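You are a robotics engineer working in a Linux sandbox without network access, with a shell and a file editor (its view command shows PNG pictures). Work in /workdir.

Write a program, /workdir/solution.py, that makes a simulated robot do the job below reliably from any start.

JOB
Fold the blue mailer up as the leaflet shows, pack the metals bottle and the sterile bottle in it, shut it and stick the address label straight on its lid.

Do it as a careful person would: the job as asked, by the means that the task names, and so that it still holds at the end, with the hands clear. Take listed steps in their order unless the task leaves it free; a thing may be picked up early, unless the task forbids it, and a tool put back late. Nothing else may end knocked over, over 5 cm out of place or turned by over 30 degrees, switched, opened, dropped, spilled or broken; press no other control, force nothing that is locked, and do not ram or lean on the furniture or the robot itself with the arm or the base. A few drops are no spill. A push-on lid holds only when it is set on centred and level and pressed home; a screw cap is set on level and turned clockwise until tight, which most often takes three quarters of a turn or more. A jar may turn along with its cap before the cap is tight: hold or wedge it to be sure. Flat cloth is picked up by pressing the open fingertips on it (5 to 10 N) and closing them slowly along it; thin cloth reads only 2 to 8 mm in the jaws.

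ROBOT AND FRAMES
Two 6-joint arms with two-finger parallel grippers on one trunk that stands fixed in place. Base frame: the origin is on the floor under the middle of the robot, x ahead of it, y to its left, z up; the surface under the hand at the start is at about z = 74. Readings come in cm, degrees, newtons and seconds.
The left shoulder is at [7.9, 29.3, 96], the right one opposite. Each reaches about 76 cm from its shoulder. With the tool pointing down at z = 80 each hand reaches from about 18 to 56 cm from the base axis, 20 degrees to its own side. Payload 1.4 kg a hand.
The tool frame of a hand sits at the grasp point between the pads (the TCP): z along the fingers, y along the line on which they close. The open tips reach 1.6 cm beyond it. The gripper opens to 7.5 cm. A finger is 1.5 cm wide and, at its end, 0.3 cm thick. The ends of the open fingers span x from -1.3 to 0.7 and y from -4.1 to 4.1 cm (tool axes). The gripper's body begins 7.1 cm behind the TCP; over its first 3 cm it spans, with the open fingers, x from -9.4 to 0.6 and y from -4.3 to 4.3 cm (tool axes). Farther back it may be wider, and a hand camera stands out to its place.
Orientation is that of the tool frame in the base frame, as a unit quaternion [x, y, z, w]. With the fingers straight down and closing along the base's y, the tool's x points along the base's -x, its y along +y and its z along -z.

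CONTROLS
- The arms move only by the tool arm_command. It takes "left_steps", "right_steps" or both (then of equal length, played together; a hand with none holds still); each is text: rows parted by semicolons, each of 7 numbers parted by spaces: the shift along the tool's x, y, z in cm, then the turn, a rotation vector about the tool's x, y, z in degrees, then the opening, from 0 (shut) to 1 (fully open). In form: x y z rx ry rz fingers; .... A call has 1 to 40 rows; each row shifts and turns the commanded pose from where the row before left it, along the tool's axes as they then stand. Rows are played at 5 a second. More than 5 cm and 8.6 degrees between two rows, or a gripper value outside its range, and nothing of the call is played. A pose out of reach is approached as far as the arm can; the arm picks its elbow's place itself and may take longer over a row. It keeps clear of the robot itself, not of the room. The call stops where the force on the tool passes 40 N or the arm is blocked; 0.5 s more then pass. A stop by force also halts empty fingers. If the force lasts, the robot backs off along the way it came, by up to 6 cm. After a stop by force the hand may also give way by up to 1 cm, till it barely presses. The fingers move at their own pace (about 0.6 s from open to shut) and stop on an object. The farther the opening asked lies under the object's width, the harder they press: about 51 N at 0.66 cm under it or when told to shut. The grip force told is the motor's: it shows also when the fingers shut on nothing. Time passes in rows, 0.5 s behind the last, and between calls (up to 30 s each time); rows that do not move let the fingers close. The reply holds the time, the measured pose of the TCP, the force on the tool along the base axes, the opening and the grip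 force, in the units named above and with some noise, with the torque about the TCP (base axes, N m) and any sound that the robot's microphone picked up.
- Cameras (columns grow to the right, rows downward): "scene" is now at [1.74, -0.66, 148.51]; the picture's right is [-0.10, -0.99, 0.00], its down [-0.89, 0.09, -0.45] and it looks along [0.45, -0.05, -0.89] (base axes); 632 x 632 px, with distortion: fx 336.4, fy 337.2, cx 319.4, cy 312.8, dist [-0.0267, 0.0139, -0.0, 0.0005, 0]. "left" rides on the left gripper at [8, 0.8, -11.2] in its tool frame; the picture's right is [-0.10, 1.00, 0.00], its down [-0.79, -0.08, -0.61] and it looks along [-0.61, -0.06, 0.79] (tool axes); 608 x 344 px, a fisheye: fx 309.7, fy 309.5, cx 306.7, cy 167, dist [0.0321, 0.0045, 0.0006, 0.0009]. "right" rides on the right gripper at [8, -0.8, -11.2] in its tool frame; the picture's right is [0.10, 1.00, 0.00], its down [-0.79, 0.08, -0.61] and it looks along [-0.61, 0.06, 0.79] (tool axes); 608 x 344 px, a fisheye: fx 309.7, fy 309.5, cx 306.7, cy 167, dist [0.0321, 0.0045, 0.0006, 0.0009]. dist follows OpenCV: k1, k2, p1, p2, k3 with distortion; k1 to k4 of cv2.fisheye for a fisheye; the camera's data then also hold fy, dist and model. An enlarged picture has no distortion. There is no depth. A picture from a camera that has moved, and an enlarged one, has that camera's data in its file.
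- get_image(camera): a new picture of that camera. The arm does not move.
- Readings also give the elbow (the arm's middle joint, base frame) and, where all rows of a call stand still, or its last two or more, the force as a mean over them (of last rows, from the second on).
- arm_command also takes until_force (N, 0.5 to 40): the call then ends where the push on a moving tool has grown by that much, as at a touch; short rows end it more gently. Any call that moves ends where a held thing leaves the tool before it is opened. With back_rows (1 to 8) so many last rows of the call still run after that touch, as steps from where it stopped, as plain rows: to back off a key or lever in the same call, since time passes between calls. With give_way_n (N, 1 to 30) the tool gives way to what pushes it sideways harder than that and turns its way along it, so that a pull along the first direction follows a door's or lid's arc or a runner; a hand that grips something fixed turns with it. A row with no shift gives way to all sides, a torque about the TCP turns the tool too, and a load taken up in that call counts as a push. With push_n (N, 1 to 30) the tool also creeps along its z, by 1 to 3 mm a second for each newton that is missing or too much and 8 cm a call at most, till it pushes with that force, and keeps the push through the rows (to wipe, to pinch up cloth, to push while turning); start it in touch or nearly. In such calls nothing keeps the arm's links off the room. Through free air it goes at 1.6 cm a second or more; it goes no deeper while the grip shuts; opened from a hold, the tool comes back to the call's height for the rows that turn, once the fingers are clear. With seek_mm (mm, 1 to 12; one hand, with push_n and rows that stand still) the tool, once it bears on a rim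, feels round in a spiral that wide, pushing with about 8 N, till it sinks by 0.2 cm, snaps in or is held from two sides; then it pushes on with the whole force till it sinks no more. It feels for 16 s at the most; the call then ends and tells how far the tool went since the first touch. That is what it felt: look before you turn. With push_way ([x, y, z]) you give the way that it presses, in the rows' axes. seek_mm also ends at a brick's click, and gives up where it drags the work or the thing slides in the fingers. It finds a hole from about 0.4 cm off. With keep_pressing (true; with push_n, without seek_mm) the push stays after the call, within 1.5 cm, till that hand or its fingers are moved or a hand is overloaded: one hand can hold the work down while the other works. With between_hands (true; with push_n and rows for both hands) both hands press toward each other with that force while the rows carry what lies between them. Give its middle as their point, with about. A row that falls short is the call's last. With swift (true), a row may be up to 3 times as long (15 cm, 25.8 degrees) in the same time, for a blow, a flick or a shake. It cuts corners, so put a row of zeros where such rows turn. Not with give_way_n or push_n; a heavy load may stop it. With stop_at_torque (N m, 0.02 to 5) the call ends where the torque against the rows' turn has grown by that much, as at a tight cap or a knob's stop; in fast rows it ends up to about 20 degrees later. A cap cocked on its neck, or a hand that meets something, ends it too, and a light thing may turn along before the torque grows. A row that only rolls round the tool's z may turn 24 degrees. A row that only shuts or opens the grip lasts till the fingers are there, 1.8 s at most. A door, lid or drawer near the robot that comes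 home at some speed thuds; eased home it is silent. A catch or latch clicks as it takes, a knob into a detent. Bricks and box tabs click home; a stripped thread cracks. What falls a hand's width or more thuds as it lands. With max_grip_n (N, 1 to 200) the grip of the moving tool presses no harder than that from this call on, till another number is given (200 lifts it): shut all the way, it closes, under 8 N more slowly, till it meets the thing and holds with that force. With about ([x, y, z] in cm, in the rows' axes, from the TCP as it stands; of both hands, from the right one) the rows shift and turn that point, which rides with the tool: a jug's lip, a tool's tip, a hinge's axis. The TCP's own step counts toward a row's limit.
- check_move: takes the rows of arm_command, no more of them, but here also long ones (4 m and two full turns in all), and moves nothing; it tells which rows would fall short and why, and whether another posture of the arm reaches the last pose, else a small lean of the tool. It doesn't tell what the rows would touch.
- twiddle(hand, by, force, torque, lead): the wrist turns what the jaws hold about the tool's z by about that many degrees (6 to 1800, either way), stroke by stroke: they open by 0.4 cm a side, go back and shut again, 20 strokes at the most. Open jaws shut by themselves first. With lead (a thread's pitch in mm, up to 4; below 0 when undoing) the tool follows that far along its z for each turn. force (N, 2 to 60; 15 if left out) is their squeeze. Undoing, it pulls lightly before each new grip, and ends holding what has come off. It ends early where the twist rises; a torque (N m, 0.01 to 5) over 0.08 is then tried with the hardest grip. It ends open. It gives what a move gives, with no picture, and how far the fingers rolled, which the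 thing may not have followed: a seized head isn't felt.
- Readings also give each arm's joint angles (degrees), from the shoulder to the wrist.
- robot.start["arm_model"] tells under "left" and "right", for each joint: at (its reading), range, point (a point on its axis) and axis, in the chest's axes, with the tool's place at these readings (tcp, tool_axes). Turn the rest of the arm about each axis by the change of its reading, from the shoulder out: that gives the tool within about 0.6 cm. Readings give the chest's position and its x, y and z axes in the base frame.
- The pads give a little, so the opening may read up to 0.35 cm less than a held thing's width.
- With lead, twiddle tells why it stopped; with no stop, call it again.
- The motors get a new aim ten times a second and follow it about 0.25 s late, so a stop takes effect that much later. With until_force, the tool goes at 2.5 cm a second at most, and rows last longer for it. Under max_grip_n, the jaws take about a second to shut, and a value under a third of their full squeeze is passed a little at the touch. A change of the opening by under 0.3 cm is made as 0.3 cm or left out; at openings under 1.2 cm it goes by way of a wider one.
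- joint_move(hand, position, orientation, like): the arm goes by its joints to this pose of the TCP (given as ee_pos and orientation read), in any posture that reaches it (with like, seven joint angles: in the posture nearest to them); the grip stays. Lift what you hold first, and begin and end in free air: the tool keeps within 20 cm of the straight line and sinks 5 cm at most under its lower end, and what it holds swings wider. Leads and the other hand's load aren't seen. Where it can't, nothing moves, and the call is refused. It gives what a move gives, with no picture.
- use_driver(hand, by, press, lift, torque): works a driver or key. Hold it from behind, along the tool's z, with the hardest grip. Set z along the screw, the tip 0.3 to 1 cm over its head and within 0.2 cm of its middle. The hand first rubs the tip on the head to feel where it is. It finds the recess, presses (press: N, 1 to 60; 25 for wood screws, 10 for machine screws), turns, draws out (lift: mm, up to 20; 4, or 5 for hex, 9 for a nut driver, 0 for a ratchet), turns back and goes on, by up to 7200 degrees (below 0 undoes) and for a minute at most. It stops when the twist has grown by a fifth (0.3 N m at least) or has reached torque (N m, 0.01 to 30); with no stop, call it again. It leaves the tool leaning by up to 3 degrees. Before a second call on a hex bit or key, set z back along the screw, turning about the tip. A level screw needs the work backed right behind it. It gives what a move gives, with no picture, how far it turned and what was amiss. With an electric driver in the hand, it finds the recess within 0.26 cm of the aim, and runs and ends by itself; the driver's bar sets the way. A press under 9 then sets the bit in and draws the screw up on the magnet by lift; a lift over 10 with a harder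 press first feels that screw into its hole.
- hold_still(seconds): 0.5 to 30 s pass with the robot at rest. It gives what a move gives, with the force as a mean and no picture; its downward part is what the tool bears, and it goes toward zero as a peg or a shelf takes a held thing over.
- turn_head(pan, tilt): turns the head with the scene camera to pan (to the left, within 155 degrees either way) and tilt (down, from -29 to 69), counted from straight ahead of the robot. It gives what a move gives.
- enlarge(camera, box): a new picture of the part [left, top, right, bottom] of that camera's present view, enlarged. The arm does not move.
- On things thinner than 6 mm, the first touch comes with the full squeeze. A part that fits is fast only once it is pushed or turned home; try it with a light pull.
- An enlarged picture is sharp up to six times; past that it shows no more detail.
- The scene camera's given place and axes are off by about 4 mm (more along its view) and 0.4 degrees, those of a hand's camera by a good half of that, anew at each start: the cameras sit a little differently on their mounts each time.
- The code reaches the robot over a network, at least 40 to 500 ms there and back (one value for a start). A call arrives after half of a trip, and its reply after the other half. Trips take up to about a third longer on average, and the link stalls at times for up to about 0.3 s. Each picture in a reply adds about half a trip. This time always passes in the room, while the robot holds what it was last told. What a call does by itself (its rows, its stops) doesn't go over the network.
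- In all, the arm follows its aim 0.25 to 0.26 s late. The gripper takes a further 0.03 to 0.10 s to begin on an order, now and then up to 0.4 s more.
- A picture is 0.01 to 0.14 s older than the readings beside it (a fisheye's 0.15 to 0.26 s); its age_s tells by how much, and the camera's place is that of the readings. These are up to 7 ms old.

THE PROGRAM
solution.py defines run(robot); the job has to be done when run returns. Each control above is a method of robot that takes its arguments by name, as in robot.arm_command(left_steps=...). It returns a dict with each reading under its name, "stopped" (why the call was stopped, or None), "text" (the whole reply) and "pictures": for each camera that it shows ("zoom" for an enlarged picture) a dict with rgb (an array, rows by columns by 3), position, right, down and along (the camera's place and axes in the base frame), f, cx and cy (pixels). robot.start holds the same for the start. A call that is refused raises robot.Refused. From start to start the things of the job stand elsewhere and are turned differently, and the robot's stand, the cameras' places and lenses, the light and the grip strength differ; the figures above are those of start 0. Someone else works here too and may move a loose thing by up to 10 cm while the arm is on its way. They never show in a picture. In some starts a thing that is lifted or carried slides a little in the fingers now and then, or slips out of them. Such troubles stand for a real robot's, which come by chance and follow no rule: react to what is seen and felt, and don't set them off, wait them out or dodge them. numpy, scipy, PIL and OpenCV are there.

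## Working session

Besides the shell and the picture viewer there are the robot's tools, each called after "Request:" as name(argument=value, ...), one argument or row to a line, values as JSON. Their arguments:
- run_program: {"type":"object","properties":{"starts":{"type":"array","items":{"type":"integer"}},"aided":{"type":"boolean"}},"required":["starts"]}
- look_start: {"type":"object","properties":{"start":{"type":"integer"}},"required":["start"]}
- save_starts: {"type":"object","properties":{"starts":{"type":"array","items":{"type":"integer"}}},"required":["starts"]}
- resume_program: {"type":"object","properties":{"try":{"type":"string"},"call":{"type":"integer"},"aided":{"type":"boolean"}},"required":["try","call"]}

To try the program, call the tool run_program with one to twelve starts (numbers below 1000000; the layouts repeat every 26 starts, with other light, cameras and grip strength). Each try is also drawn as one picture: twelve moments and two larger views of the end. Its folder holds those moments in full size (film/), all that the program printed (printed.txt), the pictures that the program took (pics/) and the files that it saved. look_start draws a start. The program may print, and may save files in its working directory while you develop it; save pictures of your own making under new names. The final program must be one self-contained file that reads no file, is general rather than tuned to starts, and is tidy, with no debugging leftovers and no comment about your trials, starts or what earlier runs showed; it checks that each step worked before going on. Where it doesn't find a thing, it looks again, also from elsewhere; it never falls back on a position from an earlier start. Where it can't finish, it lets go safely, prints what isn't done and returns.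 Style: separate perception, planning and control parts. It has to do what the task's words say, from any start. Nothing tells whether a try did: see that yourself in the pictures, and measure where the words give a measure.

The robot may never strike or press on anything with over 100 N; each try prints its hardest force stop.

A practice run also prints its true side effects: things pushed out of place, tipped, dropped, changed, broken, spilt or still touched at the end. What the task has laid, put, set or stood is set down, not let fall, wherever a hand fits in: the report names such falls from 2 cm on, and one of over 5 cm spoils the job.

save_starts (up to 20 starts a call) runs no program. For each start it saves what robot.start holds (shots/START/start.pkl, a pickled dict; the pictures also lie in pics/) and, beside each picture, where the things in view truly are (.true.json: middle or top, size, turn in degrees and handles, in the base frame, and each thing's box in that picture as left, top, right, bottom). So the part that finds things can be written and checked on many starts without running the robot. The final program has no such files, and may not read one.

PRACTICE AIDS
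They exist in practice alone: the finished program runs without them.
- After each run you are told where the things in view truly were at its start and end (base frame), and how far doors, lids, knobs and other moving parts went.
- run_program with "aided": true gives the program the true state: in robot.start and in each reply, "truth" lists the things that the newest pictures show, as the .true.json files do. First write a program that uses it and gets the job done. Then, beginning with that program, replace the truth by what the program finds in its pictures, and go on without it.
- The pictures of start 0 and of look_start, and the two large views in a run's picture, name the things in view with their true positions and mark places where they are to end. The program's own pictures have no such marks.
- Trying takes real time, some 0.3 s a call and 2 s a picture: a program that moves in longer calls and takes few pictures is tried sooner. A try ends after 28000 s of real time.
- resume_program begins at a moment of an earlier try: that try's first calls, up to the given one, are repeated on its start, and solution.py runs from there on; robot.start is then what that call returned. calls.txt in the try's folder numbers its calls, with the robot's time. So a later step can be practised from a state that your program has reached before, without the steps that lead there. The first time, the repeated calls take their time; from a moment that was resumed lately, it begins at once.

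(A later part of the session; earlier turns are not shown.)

```bash
cd /workdir && cat p/30_planning.py | sed -n 1,400p
```

```text
# ======================================================================================================
# Planning
# ======================================================================================================

def standoff(axes, normal):
    """How far the middle of shut fingertips is from a plane that their corner touches."""
    return 0.6 * abs(axes[:, 0] @ normal) + 0.22 * abs(axes[:, 1] @ normal)


def across(hand, inward, forward=28.0):
    """Tool axes with the jaws' faces parallel to the side creases, leaning back from the lid."""
    return rot(Y, SIDE[hand] * inward) @ attitude(hand, 0, forward)


def by_finger(frame, place, axes, gap, toward, push=(0, 0, 0)):
    """An aim that puts one of the two fingertips, the one that lies farther along toward, at a place."""
    spread = axes[:, 1] * np.sign(axes[:, 1] @ toward)
    return frame.aim(place - spread * gap / 2, axes, gap, push)


def shifted(frame, hand, aim, shifts):
    """The aim at some shifts (u, v, w), with u counted toward the hand's own side."""
    return [aim.but(frame.way(SIDE[hand] * u, v, w)) for u, v, w in shifts]


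def rest_aim(hand, mailer):
    """A place beside and above the mailer where a hand waits."""
    return Frame(39, mailer.origin[1], FACING).aim((SIDE[hand] * 26, -6, 17), attitude(hand, 20, 10, 30))


def park_aim(hand, out=0.0):
    """A place where a hand hides nothing in the middle of the table from the head camera."""
    return Frame(25, 0, FACING).aim((SIDE[hand] * (40 + out), 0, 24 + out / 2), attitude(hand), JAW)


def sighting_aims(chain, hand, blank, balls):
    """Places over the blank, with attitudes like those of the work, from which the hand camera sees its outline."""
    keys = [(12, -5, 8, 40, 30, 35), (5, -6, 7, 28, 24, 88), (3, -1, 8, 10, 0, 90), (8, 4, 9, 0, -5, 15), (-6, 0, 8, 10, 28, 0),
            (4, 0, 7, 0, 30, -10), (10, 0, 7, 62, 20, 0), (8, 9, 8, 55, -8, 0), (10, 5, 8, 45, 40, -45)]
    frame = Frame(max(38.5, blank.origin[0]), blank.origin[1], FACING)
    for u, v, w, *lean in keys:
        aims = (within_reach(chain, frame.aim((SIDE[hand] * u, v, w + rise), attitude(hand, *lean), JAW)) for rise in (0, 3, 6))
        yield from itertools.islice((aim for aim in aims if clearance(chain, hand, aim, balls) > 3.5), 1)


# ---- Reach and room ----

HAND_CORNERS = np.array([(x, y, z) for x in (-9.4, 0.6) for y in (-4.5, 4.5) for z in (-8.7, -12)] + [(8, 0, -12.8)])
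SPARE = 5.0


def room(chain, aim):
    """By how many degrees the arm keeps from its limits at an aim; under SPARE where the hand would meet the trunk."""
    corners = aim.tip + HAND_CORNERS @ aim.axes.T
    from_trunk = np.maximum(corners[:, 0] - 21, corners[:, 2] - 89).min()
    return min(SPARE + 4 * from_trunk, chain.closed_form(aim.tcp, aim.axes)[1])


LEANS = sorted([(pitch, 0, 0) for pitch in range(-24, 49, 2)]
               + [lean for lean in itertools.product((-16, -8, 0, 8, 16, 24), (-12, -6, 0, 6, 12), (-10, -5, 0, 5, 10)) if any(lean[1:])],
               key=lambda lean: np.linalg.norm(np.multiply(lean, (1, 1.3, 1.3))))


def within_reach(chain, aim):
    """The aim, leaned about the fingertips as little as keeps the arm from its limits."""
    pitch = unit(np.cross(aim.tip - chain.points[0], Z))
    about = np.column_stack([pitch, np.cross(Z, pitch), Z])
    for lean in LEANS:
        leaned = Aim(aim.tip, turn_of(about @ lean) @ aim.axes, aim.gap, aim.push, aim.twist)
        if room(chain, leaned) >= SPARE:
            return leaned
    raise Trouble(f'{aim.tip.round()} is out of reach')


def swing(chain, start, end):
    """Aims along a straight line on which the tool turns as it would in a move by the joints."""
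    a, b = (chain.closed_form(aim.tcp, aim.axes)[0] for aim in (start, end))
    count = int(max(np.abs(b - a)[3:].max() / 15, np.linalg.norm(end.tip - start.tip) / 3.4)) + 1
    straight = np.abs(b - a)[3:].max() < 50
    between = [start.toward(end, part) if straight else
               Aim(start.tip + part * (end.tip - start.tip), chain.pose(a + part * (b - a))[1], start.toward(end, part).gap)
               for part in np.arange(1, count) / count]
    return between + [end]


def arm_balls(chain, aim, hand):
    """Balls (x, y, z, radius) that cover the forearm, the wrist, the gripper's motor and its camera."""
    _, _, joints, axes = chain.links(chain.closed_form(aim.tcp, aim.axes)[0])
    camera = np.array([8, -0.8 * SIDE[hand], -12.8])
    on_tool = [(-4.4, 0, -14, 3.6), (-4.4, 0, -16.6, 3.6), (-4.4, 0, -19, 3.6), (*camera, 2.1), (5, 0, -13.9, 1), (2, 0, -15, 1)]
    balls = [(*(aim.tip + aim.axes @ ball[:3]), ball[3]) for ball in np.array(on_tool)]
    wrist = np.array(balls[1][:3])
    out = axes[4] * np.sign(np.cross(axes[4], wrist - joints[3]) @ np.cross(Z, wrist - joints[0]))
    balls += [(*(wrist + out * length), 3.4) for length in (2.7, 5.5)]
    balls += [(*(wrist + part * (joints[3] - wrist)), 3.6) for part in (0.33, 0.67, 1)]
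    return np.array(balls + [(*(joints[3] + part * (joints[2] - joints[3])), 4) for part in np.arange(1, 9) / 8])


def gripper_points(aim):
    outline = [(x, y * (4.5 if depth > 8 else aim.gap / 2 + 0.25 * depth), -depth)
               for depth in (0, 3, 6, 8.7, 12) for y in (-1, 1) for x in np.linspace(0.6, max(-9.4, -0.6 - 0.93 * depth), 3)]
    return aim.tip + np.array(outline) @ aim.axes.T


def clearance(chain, hand, aim, balls):
    """How far a hand and its forearm keep from some balls."""
    if not len(balls):
        return np.inf
    points, radii = balls[:, :3], balls[:, 3]
    x, y, z = ((points - aim.tip) @ aim.axes).T
    half_width = np.minimum(4.5, aim.gap / 2 + np.maximum(0.22 - 0.177 * z, -0.41 - 0.387 * z) + 4.5 * (z < -8.7))
    gripper = np.max([x - 0.6, (0.93 * z - 0.6 - x) * 0.73, -9.4 - x, abs(y) - half_width, z, -12 - z], 0)
    arm = arm_balls(chain, aim, hand)
    return min((gripper - radii).min(), (cdist(arm[:, :3], points) - radii - arm[:, 3:]).min())


def distance(points, balls):
    return (cdist(points, balls[:, :3]) - balls[:, 3]).min(initial=np.inf)


def bottle_balls(bottle):
    return bottle.balls(grid([0], (-1.8, 0, 1.8), [1.5]), 2.1)


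def card_balls(mailer, above=0.0):
    points = mailer.cloud()
    points = points[points[:, 2] >= TABLE + above]
    return np.c_[points, np.zeros(len(points))]


class Bench:
    """The table's near edge, and what stands on the table besides the mailer."""

    def __init__(self):
        self.edge, self.leaflet, self.feeder, self.bottles = 20.0, np.zeros((0, 3)), None, {}

    def fixed(self):
        """Balls that cover the things which have to stay where they are."""
        balls = [np.c_[self.leaflet + (1.2 + 0.3 * w, 0, w), np.full(len(self.leaflet), 1.2)] for w in (0, 4, 8, 12, 16, 20)]
        if self.feeder is not None:
            balls.append(self.feeder.balls(grid(np.linspace(-4.8, 4.8, 5), np.linspace(-0.2, 9, 5), (0, 3.2, 6.3)), 1.4))
        return np.vstack(balls)

    def loose(self, without=None):
        return np.vstack([np.zeros((0, 4))] + [bottle_balls(bottle) for name, bottle in self.bottles.items() if name != without])

    def balls(self, without=None):
        return np.vstack([self.fixed(), self.loose(without)])


class Surroundings:
    """What one arm has to keep clear of: the table, the other arm and some balls."""

    def __init__(self, chain, hand, other_chain, other_aim, balls):
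        self.chain, self.hand = chain, hand
        gripper = gripper_points(other_aim)
        self.balls = np.vstack([balls, np.c_[gripper, np.zeros(len(gripper))],
                                arm_balls(other_chain, other_aim, OTHER[hand]) + (0, 0, 0, 2)])

    def clearance(self, aim):
        if room(self.chain, aim) < 0:
            return -5.0
        arm = arm_balls(self.chain, aim, self.hand)
        lowest = min((arm[:, 2] - arm[:, 3]).min(), gripper_points(aim)[:, 2].min())
        return min(lowest - TABLE, clearance(self.chain, self.hand, aim, self.balls))

    def route(self, start, end, wanted=2.5):
        """Aims for a short way from start to end that keeps clear; near its ends it only has to gain room."""
        side, chain = SIDE[self.hand], self.chain
        shifts = np.array([(0, 0, 0), (0, 0, 6), (0, -5, 6), (7, 0, 4), (7, -5, 8), (0, -8, 11), (0, 0, 14), (13, -5, 12),
                           (13, 3, 6), (6, -8, 18)]) * (side, 1, 1) @ rot(Z, -90).T
        limits = [(aim.tip, min(wanted, self.clearance(aim)) - 0.3) for aim in (start, end)]

        def lack(aims):
            worst = 0.0
            for aim in aims:
                need = min(wanted, *(least + 0.2 * np.linalg.norm(aim.tip - tip) for tip, least in limits))
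                worst = max(worst, need - self.clearance(aim))
            return worst

        def stations(aim):
            found = []
            for shift in [*shifts, -8 * aim.axes[:, 2]]:
                try:
                    station = within_reach(chain, aim.but(shift))
                except Trouble:
                    continue
                found.append((station, lack(swing(chain, aim, station)), np.linalg.norm(shift)))
            return found

        pairs = sorted(itertools.product(stations(start), stations(end)),
                       key=lambda pair: 30 * max(pair[0][1], pair[1][1]) + pair[0][2] + pair[1][2]
                       + np.linalg.norm(pair[0][0].tip - pair[1][0].tip))
        best = (np.inf, None)
        for (a, lack_a, _), (b, lack_b, _) in pairs:
            if max(lack_a, lack_b) < best[0]:
                middle = swing(chain, a, b)
                worst = max(lack_a, lack_b, lack(middle))
                if worst < best[0]:
                    best = (worst, [a, *middle, end])
                if worst <= 0:
                    break
        return best[1], best[0]


def best_place(chains, mailer, bench, needs, from_edge=6.0):
    """Where the mailer is best moved to for a step, and what that costs; needs holds each hand's aims in that step."""
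    card, fixed, loose = mailer.cloud()[::3], bench.fixed(), bench.loose()

    def shift_cost(shift):
        ahead = mailer.origin[0] + shift[0] - bench.edge
        return ((4 + 0.2 * np.linalg.norm(shift)) * shift.any() + 30 * max(0, from_edge - ahead) + 1.5 * max(0, 8 - ahead)
                + 10 * max(0, 1.5 - distance(card + shift, fixed)) + 3 * (distance(card + shift, loose) < 1.5))

    def cost(shift, total, limit):
        for hand, aims in needs.items():
            aims = [aim.but(shift, push=aim.push) for aim in aims]
            total += max(0, 9 - min(room(chains[hand], aim) for aim in aims)) ** 2 / 10
            total += sum(max(0, -aim.push[2] - chains[hand].most_press(aim)) for aim in aims if aim.push[2] < -15)
            if total < limit:
                total += 6 * max(0, 2 - min(clearance(chains[hand], hand, aim, fixed) for aim in aims)) ** 1.5
        return total

    shifts = np.vstack([np.zeros(3), grid(np.arange(30, 50), np.arange(-14, 23, 2), [TABLE]) - mailer.origin])
    least, best = np.inf, None
    for first, shift in sorted(((shift_cost(shift), shift) for shift in shifts), key=lambda pair: pair[0]):
        total = cost(shift, first, least) if first < least else first
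        if total < least:
            least, best = total, shift
    return mailer.moved(*(mailer.origin + best)[:2], mailer.yaw), least


# ---- Sliding the mailer ----

MIDDLE = np.array([0, 4.0, 0])
PRESS_SPOTS = np.array([spot for spot in grid(np.arange(-18, 19, 3), np.arange(-8, 25, 3))
                        if (panel_at(spot + grid((-1.4, 0, 1.4), (-1.4, 0, 1.4))) >= 0).all()])


def in_the_way(chains, bottle, card, needs):
    """Whether a bottle is too near to some points of card, or to the aims that the hands need."""
    balls = bottle_balls(bottle)
    return distance(card, balls) < 1.0 or any(clearance(chains[hand], hand, aim, balls) < 1.5
                                              for hand, aims in needs.items() for aim in aims)


def dragging(aims, press):
    """Aims for fingertips that press on card and drag it along, with the force that this takes."""
    return [aim.but(push=0.5 * press * (aim.tip - before.tip) / max(0.3, np.linalg.norm(aim.tip - before.tip)) - press * Z)
            for before, aim in zip(aims, aims[1:])]


def straight_path(start, middle, turn):
    """Poses of the mailer on a straight slide that takes its middle to a point and turns it about that."""
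    first = start.world(MIDDLE)
    count = int(max(np.linalg.norm(middle - first) / 2, abs(turn) / 8)) + 1
    return [start.moved(*(first + part * (middle - first) - rot(Z, start.yaw + part * turn) @ MIDDLE)[:2], start.yaw + part * turn)
            for part in np.linspace(0, 1, count + 1)]


def turning_path(start, goal, bench):
    """Poses of the flat blank on a short way to a goal that keeps it on the table and clear of what stands there."""
    rim = np.c_[np.vstack([points[::4] for points in SCATTER.values()]), np.zeros(sum(len(p[::4]) for p in SCATTER.values()))]
    fixed, loose = bench.fixed(), bench.loose()
    fixed = fixed[fixed[:, 2] < TABLE + 1]
    end, turn = goal.world(MIDDLE), wrap(goal.yaw - start.yaw)
    turns = [turn] + [turn - np.copysign(360, turn)] * bool(abs(turn) > 110)
    paths = [straight_path(start, end, turn) for turn in turns]
    for turn, via, share in itertools.product(turns, grid(range(34, 55, 4), range(-6, 23, 4), [TABLE]), (0, 0.5, 1)):
        first = straight_path(start, via, share * turn)
        paths.append(first + straight_path(first[-1], end, (1 - share) * turn)[1:])

    def cost(path):
        cards = [pose.world(rim) for pose in path]
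        return len(path) + 3 * (distance(np.vstack(cards[::2]), loose) < 1.5) + sum(
            3 * max(0, 1.5 - distance(card, fixed)) + 2 * max(0, bench.edge + 10 - pose.world(MIDDLE)[0])
            for pose, card in zip(path, cards))

    least, best = np.inf, None
    for path in sorted(paths, key=len):
        total = cost(path) if len(path) < least else np.inf
        if total < least:
            least, best = total, path
    return best


def turning_stroke(chains, path, bench):
    """Aims with which a fingertip of each hand, pressed on the flat blank, takes it farthest along a path."""
    places = np.array([pose.world(np.c_[PRESS_SPOTS, np.full(len(PRESS_SPOTS), CARD + 0.35)]) for pose in path])
    axes, fixed = {hand: rot(Z, FACING) @ attitude(hand, 22, 15, 60) for hand in HANDS}, bench.fixed()

    def steps(hand, tips):
        def fits(aim):
            return (aim.tip[0] > bench.edge + 1.5 and room(chains[hand], aim) > 8
                    and clearance(chains[hand], hand, aim, fixed) > 1)
        return len(list(itertools.takewhile(fits, (Aim(tip, axes[hand], 0) for tip in tips))))

    left, right = (np.array([steps(hand, tips) for tips in places.transpose(1, 0, 2)]) for hand in HANDS)
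    abreast = np.cumprod(places[:, :, None, 1] - places[:, None, :, 1] > 12, axis=0).sum(0)
    span = cdist(PRESS_SPOTS, PRESS_SPOTS)
    counts = np.minimum(np.minimum(left[:, None], right), abreast) * (span > 17)
    pair = np.unravel_index((counts - abs(span - 24) / 20).argmax(), counts.shape)
    if counts[pair] < 2:
        raise Trouble('the hands cannot get at the blank to turn it')
    return {hand: [Aim(tip, axes[hand], 0) for tip in places[:counts[pair], spot]] for hand, spot in zip(HANDS, pair)}


PIN_APPROACH = [(0, -3, 10), (0, -0.5, 4), (0, 0, 1)]
OPEN_APPROACH = [(4, -1, 11), (0, 0, 1)]


def base_pin(mailer, hand, out=4.6, gap=5.5, lean=0.0):
    """Fingertips standing on the base, clear of raised walls; on the lid if that is shut."""
    axes = across(hand, lean)
    height = LID_TOP if mailer.angles['lid'] > 75 else CARD
    return mailer.aim((SIDE[hand] * out, -0.5, height + standoff(axes, Z)), axes, gap)


def on_front_wall(mailer, hand, gap=0.0, tilt=0.0):
    """Jaws astride the front wall; a tilt lifts the mailer's far end, about the crease on the hand's own side."""
    pivot, turn = SIDE[hand] * 9.58 * X, rot(Y, SIDE[hand] * tilt)
    return mailer.aim(pivot + turn @ ((SIDE[hand] * 4.5, -5.3, 2.7) - pivot), turn @ attitude(hand, 28, 0, 90), gap)


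def towing_hand(chains, path, balls):
    """The hand that best takes the mailer along a path by its front wall."""
    def ease(hand):
        aims = [on_front_wall(pose, hand) for pose in path]
        return min(min(room(chains[hand], aim), 6 * clearance(chains[hand], hand, aim, balls)) for aim in aims)
    angles = path[0].angles
    return max(HANDS, key=lambda hand: ease(hand) - 20 * (angles[hand + ' outer'] > 30 and angles[hand + ' top'] < 80))


def sliding_stroke(path):
    """Aims with which fingertips, pressed on the base or on the shut lid, take the mailer along a path."""
    if abs(path[-1].yaw - path[0].yaw) < 1:
        hand = 'left' if path[0].origin[1] + path[-1].origin[1] > 0 else 'right'
        return {hand: [base_pin(pose.moved(*pose.origin[:2], path[0].yaw), hand, 0, 2) for pose in path]}
    return {hand: [base_pin(pose, hand, 6.0, 0, 13) for pose in path] for hand in HANDS}


def flat_pin(u, v, gap, lean, heading=0.0):
    """Gives the function that stands two fingertips on a flat panel; u is counted toward the hand's own side."""
    def pin(mailer, hand):
        axes = rot(Z, -SIDE[hand] * heading) @ attitude(hand, lean, 0, 90)
        return mailer.aim((SIDE[hand] * u, v, CARD + standoff(axes, Z)), axes, gap)
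    return pin


# ---- Folding ----

def rest_after(angle):
    """The angle to which a crease springs back after it was bent so far."""
    return max(0.0, 0.55 * angle - 3.7)


SHUT_FINGERS = np.array([(x, side * (0.22 + 0.177 * depth), -depth) for depth in np.arange(0, 3.01, 0.05)
                         for x in (0.6, -0.6 - 0.93 * depth) for side in (-1, 1)])


def behind_panel(state, name, spot, axes):
    """Where shut fingertips are, level with a flat spot of a panel, when the fingers touch it from outside."""
    _, _, away, outline = PANELS[name]
    turn = state.frame(name)[0]
    points = SHUT_FINGERS @ axes.T @ turn
    under = points[:, :2] @ away <= max(0.1, *(np.array(outline) - spot) @ away)
    return state.on(name, *spot, -CARD / 2 - points[under, 2].max())


def crease_stiffness(name):
    """N cm for each degree; it goes with the crease's length."""
    _, crease, away, outline = PANELS[name]
    points = np.array(outline)
    on_crease = points[np.abs((points - crease) @ away) < 0.05]
    return 0.013 * np.ptp(on_crease @ (away[1], away[0]))


@dataclasses.dataclass
class Fold:
    """How shut fingers push a panel round its crease while the other hand, at its pin, holds the mailer down.

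    Each key holds the panel's angle, the flat place (u, v) that is touched, and the tool's attitude. Before and after
    are shifts from the first and the last aim. Each u is counted toward the pushing hand's own side.
    """

    panel: str
    keys: list
    before: list
    after: list
    pin: object = base_pin
    force: float = 24
    lead: int = 3
    speed: float = 1.2

    def name(self, hand):
        return self.panel if self.panel in PANELS else f'{hand} {self.panel}'

    def in_reach(self, chain, mailer, hand):
```

```bash
cd /workdir && cat p/30_planning.py | sed -n 400,750p
```

```text
    def in_reach(self, chain, mailer, hand):
        """This fold, with the least change of each key's attitude that keeps the arm from its limits."""
        changes = sorted(itertools.product((0, -8, 8, -16), range(-15, 31, 5), (0, -15, 15)),
                         key=lambda change: np.linalg.norm(np.multiply(change, (1, 1, 0.6))))
        name, keys = self.name(hand), []
        for angle, u, v, *lean in self.keys:
            place = mailer.folded({name: angle}).on(name, SIDE[hand] * u, v, -0.6)
            change = max(changes, key=lambda c: min(8, room(chain, mailer.aim(place, attitude(hand, *np.add(lean, c))))))
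            keys.append((angle, u, v, *np.add(lean, change)))
        return dataclasses.replace(self, keys=keys)

    def aims(self, mailer, hand):
        """Aims that lead to the panel, push it round, let it come back gently, and lead away."""
        name, keys = self.name(hand), np.array(self.keys, float)
        _, crease, away, _ = PANELS[name]
        now, last = mailer.angles[name], keys[-1, 0]

        def aim(angle, strain, binding=0.0):
            u, v, *lean = [np.interp(angle, keys[:, 0], column) for column in keys[:, 1:].T]
            state, axes, spot = mailer.folded({name: angle}), attitude(hand, *lean), np.array([SIDE[hand] * u, v])
            place = behind_panel(state, name, spot, axes)
            place[2] = max(place[2], standoff(axes, Z) + 0.35)
            torque = crease_stiffness(name) * max(0, strain) + binding * (name in ('front', 'back'))
            return mailer.aim(place, axes, 0, torque / ((spot - crease) @ away) * state.normal(name))

        rest = max(rest_after(last), now)
        forth = [aim(a, min(a - now, a - rest_after(a)), np.interp(a, (126, 148), (0, 18)))
                 for a in np.r_[np.arange(min(keys[0, 0], now - 3), last - 2, 6), last]]
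        back = [aim(a, 0.7 * (a - rest)) for a in np.arange(last - 6, min(rest - 8, last - 7), -6)]
        return shifted(mailer, hand, forth[0], self.before), forth, back, shifted(mailer, hand, back[-1], self.after)

    def needs(self, mailer, hand):
        before, forth, _, after = self.aims(mailer.resting_on('base'), hand)
        return {hand: [before[-1], *forth[::5], forth[-1], after[-1]],
                OTHER[hand]: [self.pin(mailer, OTHER[hand]).but(push=-self.force * Z)]}


BACK_UP = Fold('back', [(8, 11.3, 16, 55, 15, 0), (30, 10, 15.5, 55, 10, 0), (50, 8, 14.5, 55, 0, 0), (80, 7, 12, 58, -10, 0),
                        (108, 6.5, 10.5, 55, -10, 0)],
               [(4, 0, 8), (4, 0, 0)], [(2, 1, -0.5), (10, 1, 0)], flat_pin(1, -2.3, 4.5, 38, 20), 20, 2, 1)
FRONT_OVER = Fold('front', [(8, 5.5, -10.1, 20, 25, 90), (45, 5.5, -9.6, 25, 25, 90), (72, 5.5, -9.2, 30, 24, 88),
                            (96, 5.5, -8.5, 32, 18, 85), (130, 5.5, -8.5, 35, 5, 80), (164, 5.5, -8.9, 35, 0, 75)],
                  [(0, -1.8, 9), (0, -1.8, 1), (0, -1.8, 0)], [(0, -1.5, 0), (3, -1.5, 8)], flat_pin(3, 2.2, 4, 35), 20, 2, 0.8)
BACK_OVER = Fold('back', [(44, 7.5, 14.5, 55, 0, 0), (80, 6.5, 13, 58, -10, 0), (110, 6.5, 11.5, 55, -10, 0),
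                          (134, 6.5, 9.6, 50, -10, 0), (154, 6.5, 9.2, 45, -10, 0)],
                 [(8, 0, 8), (8, 0, 0)], [(2, 1, 0), (11, 1, 3)], flat_pin(16.2, 0, 7.5, 38), 30, 2, 1)
BACK_EAR = Fold('back ear', [(-38, 13.4, 7.2, 50, 10, 0), (0, 13, 7.2, 50, 5, 0), (35, 13, 7.2, 50, 5, -15),
                             (70, 13, 7.2, 50, 20, -30), (105, 13, 7.2, 50, 40, -45), (150, 13, 7.2, 42, 50, -60)],
                [(7, 0, 10), (4, 0, 2)], [(3, 0, 2), (8, 0, 9)])
FRONT_EAR = Fold('front ear', [(-50, 13, -7.4, 20, 25, 50), (0, 13, -7.4, 25, 30, 45), (35, 13, -7.4, 32, 32, 45),
                               (70, 13, -7.4, 40, 30, 35), (105, 13, -7.4, 45, 22, 40), (150, 13, -7.5, 46, 8, 58)],
                 [(0, -3, 10), (-0.5, -2.2, 0.5)], [(3, 0, 2), (8, 0, 9)])
TUCK = Fold('tuck', [(-30, 3.5, 23.7, 55, -10, 0), (40, 3.5, 23.7, 55, -10, 0), (80, 3.5, 23.5, 52, -5, 0), (110, 3.5, 23.2, 48, 5, 0)],
            [(4, 2, 5), (0, 0, 0)], [(4, 1, 5)], lead=4)


FRONT_ON_TABLE = 11.9


class Prising:
    """Lifts the edge of a flat flap: one finger stands just behind its crease, the other takes the edge up."""

    def __init__(self, mailer, hand, flap):
        side = SIDE[hand]
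        self.mailer, self.hand = mailer, hand
        crease, self.outward, self.width, self.upright, behind, squeeze, self.press, self.grip = {
            'front': ((side * 2.8, -5.3, 0), -Y, 5.0, attitude(hand, 10, 0, 90), 1.4, 0.5, 26, 16),
            'back': ((side * 11.0, 5.3, 0), Y, 4.8, attitude(hand, 0, 0, 90), 1.4, 0.5, 24, 14),
            'back ear': ((side * 9.35, 7.3, 0), side * X, 4.95, attitude(hand, 0, 20, 0), 1.2, 0.7, 20, 12),
        }[flap]
        self.foot = crease - behind * self.outward + Z * (CARD + standoff(self.upright, Z))
        self.span, self.shut = self.width + behind, self.width - squeeze

    def aim(self, tilt, spread=0.0, height=0.0, press=0.0, gap=None, load=0.5):
        """Spread is the room between the edge and the outer finger; load is that finger's share of the press."""
        lift, span = rot(np.cross(self.outward, Z), tilt), self.span + spread
        aim = self.mailer.aim(self.foot + height * Z + lift @ self.outward * span / 2, lift @ self.upright,
                              span if gap is None else gap, -press * Z)
        aim.twist = np.cross(self.mailer.axes @ lift @ self.outward * span * (load - 0.5), aim.push)
        return aim

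    def needs(self, top):
        return {self.hand: [self.aim(-1, 0.6), self.aim(top / 2), self.aim(top)]}


class SideWall:
    """Rolls one side wall over its ears and locks it, with the hand of that side.

    The other hand holds the mailer by its front wall, and tilts it to let the fingers under the flat flap.
    """

    TILT = 9

    def __init__(self, mailer, hand):
        self.mailer, self.hand, self.side = mailer, hand, SIDE[hand]

    def _leading(self, keys):
        """Each key holds the place (u, v, w) of the finger that leads the flap, the lean, the gap and the push."""
        return [by_finger(self.mailer, (self.side * u, v, w), across(self.hand, lean, np.interp(lean, (0, 68), (28, 22))), gap,
                          -self.side * X, (-self.side * inward, 0, up)) for u, v, w, lean, gap, inward, up in keys]

    def wedge(self):
        """Shut fingers go under the flap and push the outer wall up against the ears."""
        keys = [(23, 1.4, 0, 0), (17.2, 1.3, 0, 0), (16.2, 1.3, 0.6, 0.4), (15.2, 1.3, 0.8, 0.6), (14.3, 1.5, 1.5, 1.5),
                (13.5, 2, 1.5, 1.5), (12.6, 2.6, 1, 1), (11.6, 3.3, 1.2, 0.7), (10.7, 3.8, 1.4, 0.3)]
        return self._leading([(u, 0.5, w, 58, 0, inward, up) for u, w, inward, up in keys])

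    def roll(self):
        """The leading finger bears close to the two top creases and draws away from them, so that both get bent."""
        return self._leading([(14, 0.5, 6.9, 56, 4.5, 0, 0), (10.6, 0.3, 6.5, 56, 3, 1, 0), (9.5, 0, 6.6, 56, 3.4, 2, 0),
                              (8.5, -0.3, 6.7, 56, 3.8, 3, -1), (7.6, -0.6, 6.3, 56, 4.2, 2, -2), (7, -1, 5.2, 42, 3.9, 2, -3),
                              (7, -1, 3.7, 26, 3.35, 1, -3), (7.6, -1, 2.6, 13, 2.45, 1, -3), (8.4, -1, 2, -3, 1.6, 0.5, -3)])

    def rocked(self, lean, twist=0.0):
        """Shut jaws on the doubled wall. Leaned out they draw the inner wall up; leaned in they draw its tabs down."""
        axes = across(self.hand, lean)
        aim = self.mailer.aim(np.array([self.side * 9.3, -1.7, 3.3]) + 1.5 * axes[:, 2], axes, 0, -12 * Z)
        aim.twist = self.mailer.way(0, self.side * twist, 0)
        return aim

    def needs(self):
        other = OTHER[self.hand]
        return {self.hand: self.wedge()[::3] + self.roll()[::2] + [self.rocked(-18)],
                other: [on_front_wall(self.mailer, other, 0, tilt) for tilt in (0, self.TILT)]}


def astride_lid(mailer, hand, out, before, gap, push=(0, 0, 0)):
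    """Jaws that come from the side; the front fingertip is so far out from the wing's crease and before the lid."""
    lean = mailer.angles['back'] + mailer.angles['lid'] - 90
    place = mailer.on('lid', SIDE[hand] * (8.76 + out), 14.7, before)
    axes = rot(X, lean) @ attitude(hand, np.interp(out, (-1, 2), (72, 62)), 0, 90)
    return by_finger(mailer, place, axes, gap, -Y, push)


def wing_wrap(mailer, hand):
    """Aims on which the front finger takes a wing round its crease till the jaws could pinch it to the lid."""
    aims = [astride_lid(mailer, hand, 2.4, -behind, 5.5) for behind in (3.4, 2.7, 2, 1.4, 0.7)]
    for angle in range(0, 141, 14):
        normal = mailer.folded({hand + ' wing': angle}).normal(hand + ' wing')
        force = crease_stiffness(hand + ' wing') * (angle - rest_after(angle)) / 2.4
        gap = np.interp(angle, (100, 140), (5.5, 2.6))
        aims.append(astride_lid(mailer, hand, 2.4 * cos(angle), 2.4 * sin(angle), gap, force * normal))
    return aims


def lid_flap_needs(mailer, hand):
    """The aims for the two wings, and for the tuck flap if this hand folds it."""
    needs = {each: [astride_lid(mailer, each, 8, 3, 6), *wing_wrap(mailer, each)[::5]] for each in HANDS}
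    return needs | {hand: needs[hand] + TUCK.needs(mailer, hand)[hand]}


BACKSTOP_APPROACH = [(8, 3, 3), (0, 1, 1.2), (0, 0, 1)]


def backstop(mailer, hand):
    """Open jaws flat against the back wall, with the lower fingertip standing on the table."""
    return by_finger(mailer, (SIDE[hand] * 3.5, 6.0, 0.25), attitude(hand, 60), 5, -Z)


class Shutting:
    """One finger leads the tuck flap in behind the front wall; the other follows on the lid and presses it home."""

    ALONG = 4.3
    LEAN = 30

    def __init__(self, mailer, hand):
        self.mailer, self.hand, self.u = mailer, hand, -SIDE[hand] * self.ALONG

    def _state(self, lid, tuck):
        return self.mailer.folded({'lid': lid + 90 - self.mailer.angles['back'], 'tuck': tuck})

    def _axes(self, tilt):
        return attitude(self.hand, self.LEAN, tilt, 90)

    def leading(self):
        first, start = self.mailer.angles['tuck'], min(45, self.mailer.angles['lid'] - 8)
        keys = np.array([(start, first), (max(start, 25), first), (max(start, 42), first + 4), (51, max(first + 4, 80)),
                         (56, 96), (61, 110), (65, 114), (70, 112)])
        aims = []
        for step in np.linspace(0, 7, 22):
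            lid, tuck = (np.interp(step, range(8), column) for column in keys.T)
            state = self._state(lid, tuck)
            front, rear = state.on('tuck', self.u, 23.4, -0.25), state.on('lid', self.u, 18.0, -0.5)
            axes = self._axes(max(np.interp(lid, (0, 50), (20, -5)), angle_about(X, Y, rear - front)))
            push = (crease_stiffness('tuck') * (tuck - first) / 2.8 * 0.8 * state.normal('tuck')
                    + max(0, lid) / 80 * state.normal('lid'))
            aims.append(by_finger(self.mailer, front, axes, np.linalg.norm(rear - front), -Y, push))
        return aims

    def pressing(self):
        keys = [(70, 30, 3.6, 1.5), (71, 22, 5.2, 1), (76, 15, 5.5, 1.5), (83, 10, 5.5, 2), (90, 8, 5.5, 3), (91, 8, 5.5, 8)]
        return [by_finger(self.mailer, self._state(lid, 90).on('lid', self.u, 18.0, -0.4), self._axes(tilt), gap, Y, -force * Z)
                for lid, tilt, gap, force in keys]

    def needs(self):
        other = OTHER[self.hand]
        stop = backstop(self.mailer, other)
        return {self.hand: self.leading()[::5] + self.pressing()[-1:], other: [stop, *shifted(self.mailer, other, stop, [(5, 2, 2)])]}


# ---- Bottles and label ----

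def bottle_grip(bottle, hand, lean, end=0.0, askew=0.0, tilt=0.0):
    """Open jaws about a lying bottle, leaning toward one of its ends; they may be askew and tilted across it."""
    axes = rot(Z, end + askew) @ rot(Y, tilt) @ attitude(hand, 0, lean)
    return bottle.aim(np.array([0, 0.3 if end else -0.7, 2.1 + 2.5 * abs(sin(tilt))]) + TIP * axes[:, 2], axes, 7.0)


class Carry:
    """How a hand takes a bottle to a goal: the grip, and the bottle's places on the way as shifts from the goal."""

    def __init__(self, hand, grip, goal, way):
        self.hand, self.grip, self.goal, self.way = hand, grip, goal, way

    def taking(self, bottle):
        aim = bottle_grip(bottle, self.hand, *self.grip)
        return [aim.but(-9 * aim.axes[:, 2]), aim.but(2 * Z - 2.5 * aim.axes[:, 2]), aim]

    def setting(self):
        lean, end, _, tilt = self.grip
        aim = bottle_grip(self.goal, self.hand, lean, end).but(2.5 * abs(sin(tilt)) * Z, gap=0)
        return [aim.but(shift) for shift in self.way]


def plan_carry(chain, hand, bottle, goals, leans, balls):
    """The plainest grip with which a bottle can be taken to the first possible of some goals; None if there is none.

    Each goal is a frame for the bottle with the shifts that lead to it.
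    """
    grips = sorted(itertools.product(leans, (0, 180), (0, -15, 15, -30, 30), (0, -12, 12, -24, 24)),
                   key=lambda grip: abs(grip[0] - leans[0]) / 3 + abs(grip[2]) + 2 * abs(grip[3]))

    def in_reach(aims):
        return all(room(chain, aim) > 8 for aim in aims)

    for grip in grips:
        taking = Carry(hand, grip, None, None).taking(bottle)
        if in_reach(taking) and all(clearance(chain, hand, aim, balls) > 0.6 for aim in taking):
            for goal, way in goals:
                carry = Carry(hand, grip, goal, way)
                if in_reach(carry.setting()):
                    return carry
    return None


def spots_aside(hand, bottle, bench, others, card):
    """Goals for a bottle that are out of the way of some points of card, the best first."""
    spots = grid(np.arange(max(33, bench.edge + 7), 56, 3), -SIDE[hand] * np.arange(40, 53, 4), [TABLE])
    spots = [spot for spot in spots if distance([spot], others) > 7 and cdist([spot], card).min() > 7]
    spots.sort(key=lambda spot: abs(spot[0] - 44) / 2 - abs(spot[1]) + 0.1 * np.linalg.norm(spot - bottle.origin))
    return [(Frame(*spot[:2], yaw), [4.3 * Z, 0.8 * Z, 0 * Z]) for spot in spots[:6] for yaw in (-90, 90, -60, 120, -120, 60)]


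def spots_inside(mailer, hand, u):
    """Goals for a bottle in the mailer, either way round; the way leads over the side wall, before the lid's wing."""
    side = SIDE[hand]
    way = [(side * 20 - u, -5, 4.3), (side * 15 - u, -5, 6.6), (0, -4.6, 6.6), (0, -0.9, 6.2), (0, 0, 2), (0, 0, CARD)]
    return [(Frame(*mailer.world((u, v, 0))[:2], mailer.yaw + turn), [mailer.way(*shift) for shift in way])
            for v, turn in ((0.3, 0), (0, 180))]


def is_inside(mailer, bottle):
    u, v, _ = mailer.local(bottle.origin)
    return mailer.angles['front'] > 70 and abs(u) < 8 and abs(v) < 4


ASIDE_LEANS = (15, 0, 30, 45)
PACKING_LEANS = (40, 34)
SLOT = 2.9


def packing_needs(mailer, hand):
    return [aim for u in (-SLOT, SLOT)
            for aim in Carry(hand, (PACKING_LEANS[0], 0, 0, 0), *spots_inside(mailer, hand, u)[0]).setting()[2::3]]


class LabelGrip:
    """A pinch on the label's free end by its faces, with the hand's camera on its outer side.

    The jaws lie in a plane through that end, which rises toward the hand by the pitch and is twisted about the
    label's length. In this plane the fingers are turned by the heading.
    """

    DEPTH = 1.4
    DROOP = 6.0

    def __init__(self, hand, heading, pitch, twist=0.0):
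        side = SIDE[hand]
        self.hand, self.heading, self.pitch = hand, heading, pitch
        self.along = rot(X, -pitch) @ Y
        self.axes = (rot(X, -pitch) @ rot(Y, side * twist) @ rot(Z, side * heading)
                     @ np.column_stack([side * X, -side * Z, Y]))

    def at(self, frame, place, gap=0.0):
        """The aim that has the lower fingertip at a place; the frame's v runs along the label from its free end."""
        return by_finger(frame, np.asarray(place, float) - 0.15 * self.along, self.axes, gap, -Z)

    def taking(self, label):
        under = np.array([0, -4, FEEDER_TOP]) + self.DEPTH * self.along
        held = np.array([0, -1.65, FEEDER_TOP]) - (2.35 - self.DEPTH) * self.along
        return [self.at(label, under - (0, 3, 0.1), 3.6), self.at(label, under - (0, 0.1, 0.1), 3.6),
                self.at(label, (under + held) / 2 + (0, 0, 0.1), 1.7), self.at(label, held)]

    def peeling(self, label):
        return [self.at(label, (0, self.DEPTH - 4 + 0.45 * rise, FEEDER_TOP + rise)) for rise in (1, 6, 9)]

    def hovering(self, place):
        """Where the label's middle hangs at the first aim for laying it: its frame, its height and its slope."""
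        slope = self.pitch + self.DROOP
        middle = np.array([0, 4, LID_TOP + 4]) - (8 - self.DEPTH) * self.along + (4 - self.DEPTH) * rot(X, -slope) @ Y
        return Frame(*place.world(middle)[:2], place.yaw), middle[2], slope

    def laying(self, place):
        """Aims that set the label's far edge on the lid and then lower the held end."""
        edge, free = np.array([0, 4, LID_TOP]), 8 - self.DEPTH
        touch = edge - free * self.along
        down = [edge - free * rot(X, -slope) @ Y + (0, 0.005 * (self.pitch - slope), 0) for slope in np.linspace(self.pitch, 5, 5)[1:]]
        return [self.at(place, point) for point in [touch + 4 * Z, touch + 0.6 * Z, touch, *down]]


def label_grip(chain, hand, label):
    """The plainest grip with which a hand can take the label off its feeder."""
    def cost(angles):
        grip = LabelGrip(hand, *angles)
        aims = grip.taking(label)[:2] + grip.peeling(label)[-1:]
        strain = max(0, 10 - min(room(chain, aim) for aim in aims))
        return strain ** 2 + np.linalg.norm((np.array(angles) - (-10, 35, 0)) * (1, 0.6, 1.5))

    return LabelGrip(hand, *min(grid(range(-40, 31, 5), range(15, 61, 5), range(-20, 31, 5)), key=cost))


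def label_place(mailer):
    return Frame(*mailer.world(LABEL_PLACE * X)[:2], mailer.yaw)


def laying_needs(mailer, grip):
    other = OTHER[grip.hand]
    return {grip.hand: grip.laying(label_place(mailer))[::3], other: [on_label(mailer, other, v) for v in (3.2, -3.2)]}


LABEL_APPROACH = [(2, 1, 7), (0, 0, 1)]


def on_label(mailer, hand, v):
    """Nearly shut fingertips on the middle line of the label's place."""
    axes = attitude(hand, 22, 0, 90)
    return mailer.aim((LABEL_PLACE, v, LID_TOP + standoff(axes, Z)), axes, 0.6)
```

```bash
cd /workdir && grep -n "^def \|^class \|    def " p/20_perception.py && sed -n '/^class View/,/^def [a-z_]*(/p' p/20_perception.py | head -90; sed -n '/^def lid_is_down/,/^def /p' p/20_perception.py
```

```text
7:class View:
12:    def __init__(self, picture, mount_error=np.zeros(6)):
25:    def corrected(self, error):
30:    def project(self, points, pose=None):
48:    def sample(image, pixels, outside=np.nan):
51:    def from_above(self, corner, size, step, height=TABLE):
58:class Rim:
63:    def __init__(self, view, mailer, pose=None, names=PANELS):
84:    def _outline(name):
99:    def keep(self, chosen):
103:    def points(self, mailer, flat=None):
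114:    def match_silhouette(self, reach):
130:    def misfit(self, points, pose):
135:def robust(misfits, scale=1.0):
140:class MailerFinder:
146:    def __init__(self, view, other_blue):
156:    def _prepare(self, mailer, cell, anywhere=False):
169:    def silhouette(self, mailer):
176:    def overlap(self, mailer):
180:    def stray(self, mailer):
185:    def _shifted_onto_blue(self, mailer, reach):
193:    def search(self, guess, reach, turn):
200:    def _edge_support(self, mailer, names):
211:    def scan(self, mailer, name, angles):
216:        def worth(state):
222:    def refine(self, mailer, spreads, reaches=(8, 4, 3)):
227:        def state(values):
239:    def fit(self, guess, ranges, locked=()):
241:        def scanned(mailer, step):
260:def lid_is_down(view, mailer):
270:class Sighting:
273:    def __init__(self, view, arm):
280:    def camera(self, errors):
284:    def match(self, blank, errors):
288:        def pose(change):
298:        def contrast(change):
314:def fit_arm(blank, sightings):
318:    def misfits(values):
329:def fit_head(view, blank):
336:    def misfit(values):
343:def table_edge(view):
355:def table_colour(view):
362:def find_leaflet(view):
377:def outline_marks(image, weight, half_width, ends, height, margins):
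390:def fit_marks(view, marks, guess, reach, turn):
395:    def worth(poses):
412:def tint(picture, channel):
421:def spot_bottles(view, name):
431:def fit_bottle(view, name, guess, reach=4.0, turn=180):
443:def spot_labels(view, edge):
451:    def mean(image, part):
454:    def worth(yaw):
468:def fit_label(view, guess, height, slope=0.0, reach=2.0, turn=20):
class View:
    """A picture and the camera that took it."""

    BLUE = 0.21

    def __init__(self, picture, mount_error=np.zeros(6)):
        self.rgb = picture['rgb']
        self.focal = np.array([picture['f'], picture.get('fy', picture['f'])])
        self.centre = np.array([picture['cx'], picture['cy']])
        self.model, self.dist = picture.get('model'), picture.get('dist')
        axes = np.column_stack([picture['right'], picture['down'], picture['along']])
        self.given = np.array(picture['position'], float), Rotation.from_matrix(axes).as_matrix()
        self.pose = self.corrected(mount_error)
        self.smooth = cv2.GaussianBlur(self.rgb.astype(np.float32), (0, 0), 1.0)
        red, _, blue = self.smooth.transpose(2, 0, 1)
        self.blueness = (blue - red) / (blue + red + 12)
        self.brightness = self.smooth.mean(2)

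    def corrected(self, error):
        """The camera's pose after a shift and a turn along its own axes."""
        position, axes = self.given
        return position + axes @ error[:3], axes @ turn_of(error[3:])

    def project(self, points, pose=None):
        position, axes = pose or self.pose
        local = (np.asarray(points, float) - position) @ axes
        across, depth, k = local[..., :2], local[..., 2:], self.dist
        if self.model == 'fisheye':
            radius = np.linalg.norm(across, axis=-1, keepdims=True) + 1e-9
            angle = np.arctan2(radius, depth)
            flat = across / radius * angle * np.polyval([*k[3::-1], 1], angle ** 2)
        else:
            flat = across / np.maximum(depth, 1e-3)
            if self.model:
                square = np.minimum((flat ** 2).sum(-1, keepdims=True), 4)
                tangential = np.array([k[3], k[2]])
                flat = (flat * (np.polyval([k[4], k[1], k[0], 1], square) + 2 * (flat @ tangential)[..., None])
                        + tangential * square)
        return flat * self.focal + self.centre

    @staticmethod
    def sample(image, pixels, outside=np.nan):
        return map_coordinates(image, [pixels[..., 1], pixels[..., 0]], order=1, cval=outside)

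    def from_above(self, corner, size, step, height=TABLE):
        """The picture on a level plane, indexed by x and y, and the point that each of its pixels shows."""
        x, y = np.meshgrid(*(corner[i] + np.arange(0, size[i], step) for i in (0, 1)), indexing='ij')
        points = np.dstack([x, y, np.full_like(x, height)])
        return cv2.remap(self.smooth, self.project(points).astype(np.float32), None, cv2.INTER_LINEAR), points


class Rim:
    """The points on the mailer's outlines that a camera sees, and the way out of the card at each."""

    STEP = 0.5

    def __init__(self, view, mailer, pose=None, names=PANELS):
        self.view, self.pose = view, pose or view.pose
        parts = [(name, *self._outline(name)) for name in names]
        self.names = np.concatenate([[name] * len(flat) for name, flat, _, _ in parts])
        self.flat, along, self.cut = (np.concatenate([part[i] for part in parts]) for i in (1, 2, 3))
        points = self.points(mailer)
        pixels = view.project(points, self.pose)
        tangent = view.project(self.points(mailer, self.flat + 0.05 * along), self.pose) - pixels
        self.length = np.linalg.norm(tangent, axis=1) + 1e-9
        normal = tangent[:, ::-1] * (1, -1) / self.length[:, None]
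        beyond = self.points(mailer, self.flat + 0.3 * along[:, ::-1] * (1, -1))
        self.normal = normal * np.sign(((view.project(beyond, self.pose) - pixels) * normal).sum(1))[:, None]
        self.length /= np.median(self.length)
        self.pixels = pixels
        inside = np.all((pixels > 3) & (pixels < np.array(view.rgb.shape[1::-1]) - 4), axis=1)
        nearer = mailer.first_hit(self.pose[0], points) < 1 - 0.25 / np.linalg.norm(points - self.pose[0], axis=1)
        self.on_silhouette = np.isinf(mailer.first_hit(self.pose[0], beyond))
        self.keep(inside & ~nearer & (self.length > 0.25))

    @staticmethod
    @functools.cache
    def _outline(name):
        """Points round a flat panel, anticlockwise, with the outline's direction and whether it is a cut edge."""
        corners = np.array(PANELS[name][3], float)
        corners = corners[::int(np.sign(cv2.contourArea(corners.astype(np.float32), oriented=True)))]
        points, along = [], []
        for a, b in zip(corners, np.roll(corners, -1, 0)):
            count = int(np.linalg.norm(b - a) / Rim.STEP)
            points += [a + (b - a) * (i + 0.5) / count for i in range(count)]
            along += [unit(b - a)] * count
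        points, along = np.array(points).reshape(-1, 2), np.array(along).reshape(-1, 2)
        neighbour = panel_at(points + 0.12 * along[:, ::-1] * (1, -1))
        joined = [i for i, other in enumerate(PANELS)
                  if name == PANELS[other][0] or other == PANELS[name][0] or {name, other} == {'base', 'back'}]
def lid_is_down(view, mailer):
    """Whether the lid covers the box as one even face, with the front wall's cut edge in view before it."""
    face, rim = (view.project(mailer.world(grid(np.linspace(-8, 8, 33), vs, [LID_TOP])))
                 for vs in (np.linspace(-4.4, 4.4, 45), np.linspace(-5.9, -4.9, 11)))
    shade, blue = np.log(view.sample(view.brightness, face, 0) + 8), view.sample(view.blueness, face, 0)
    uneven = (np.abs(shade - np.median(shade)) > 0.3) | (blue < View.BLUE)
    least_blue = view.sample(view.blueness, rim, 0).reshape(33, -1).min(1)
    return uneven.mean() < 0.03 and np.median(least_blue) < np.median(blue) - 0.07


class Sighting:
    """A hand camera's picture of the flat blank, with the state of the arm that held the camera."""

    def __init__(self, view, arm):
        self.view, self.hand, self.chain = view, arm.hand, arm.chain
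        self.q, self.sense, self.load = arm.q.copy(), arm.sense.copy(), arm.chain.load(arm.q)
        (tcp, axes), (position, camera) = arm.reading, view.given
        self.mount = (position - tcp) @ axes, axes.T @ camera
        self.rim = None

    def camera(self, errors):
        tcp, axes = self.chain.pose(self.q + errors.slack(self.load, self.sense))
        return tcp + errors.base + axes @ (self.mount[0] + errors.shift), axes @ errors.turn @ self.mount[1]

    def match(self, blank, errors):
        """Finds the blank's outline in the picture; tells whether that worked."""
        position, axes = self.camera(errors)

        def pose(change):
            return position + change[:3], axes @ turn_of(change[3:])

        rim = Rim(self.view, blank, (position, axes))
        rim.keep(rim.on_silhouette)
        if len(rim.names) < 40:
            return False
        points = rim.points(blank)
        blue = cv2.GaussianBlur((self.view.blueness > View.BLUE).astype(np.float32), (0, 0), 4)

        def contrast(change):
            pixels = self.view.project(points, pose(change))
            return np.nansum(View.sample(blue, pixels - 6 * rim.normal) - View.sample(blue, pixels + 6 * rim.normal))

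        change = max((np.array([0, 0, 0, *turn]) for turn in itertools.product(range(-9, 10), range(-9, 10), (-5, 0, 5))),
                     key=contrast)
        for reach in (16, 10, 6, 3):
            rim = Rim(self.view, blank, pose(change))
            share = rim.match_silhouette(reach)
            points = rim.points(blank)
            change = least_squares(lambda c: np.r_[robust(rim.misfit(points, pose(c)), reach / 4), c / (1, 1, 1, 6, 6, 6)],
                                   change).x
        self.rim = rim
        return len(points) >= 40 and share > 0.45 and np.median(np.abs(rim.misfit(points, pose(change)))) < 0.7


def fit_arm(blank, sightings):
```

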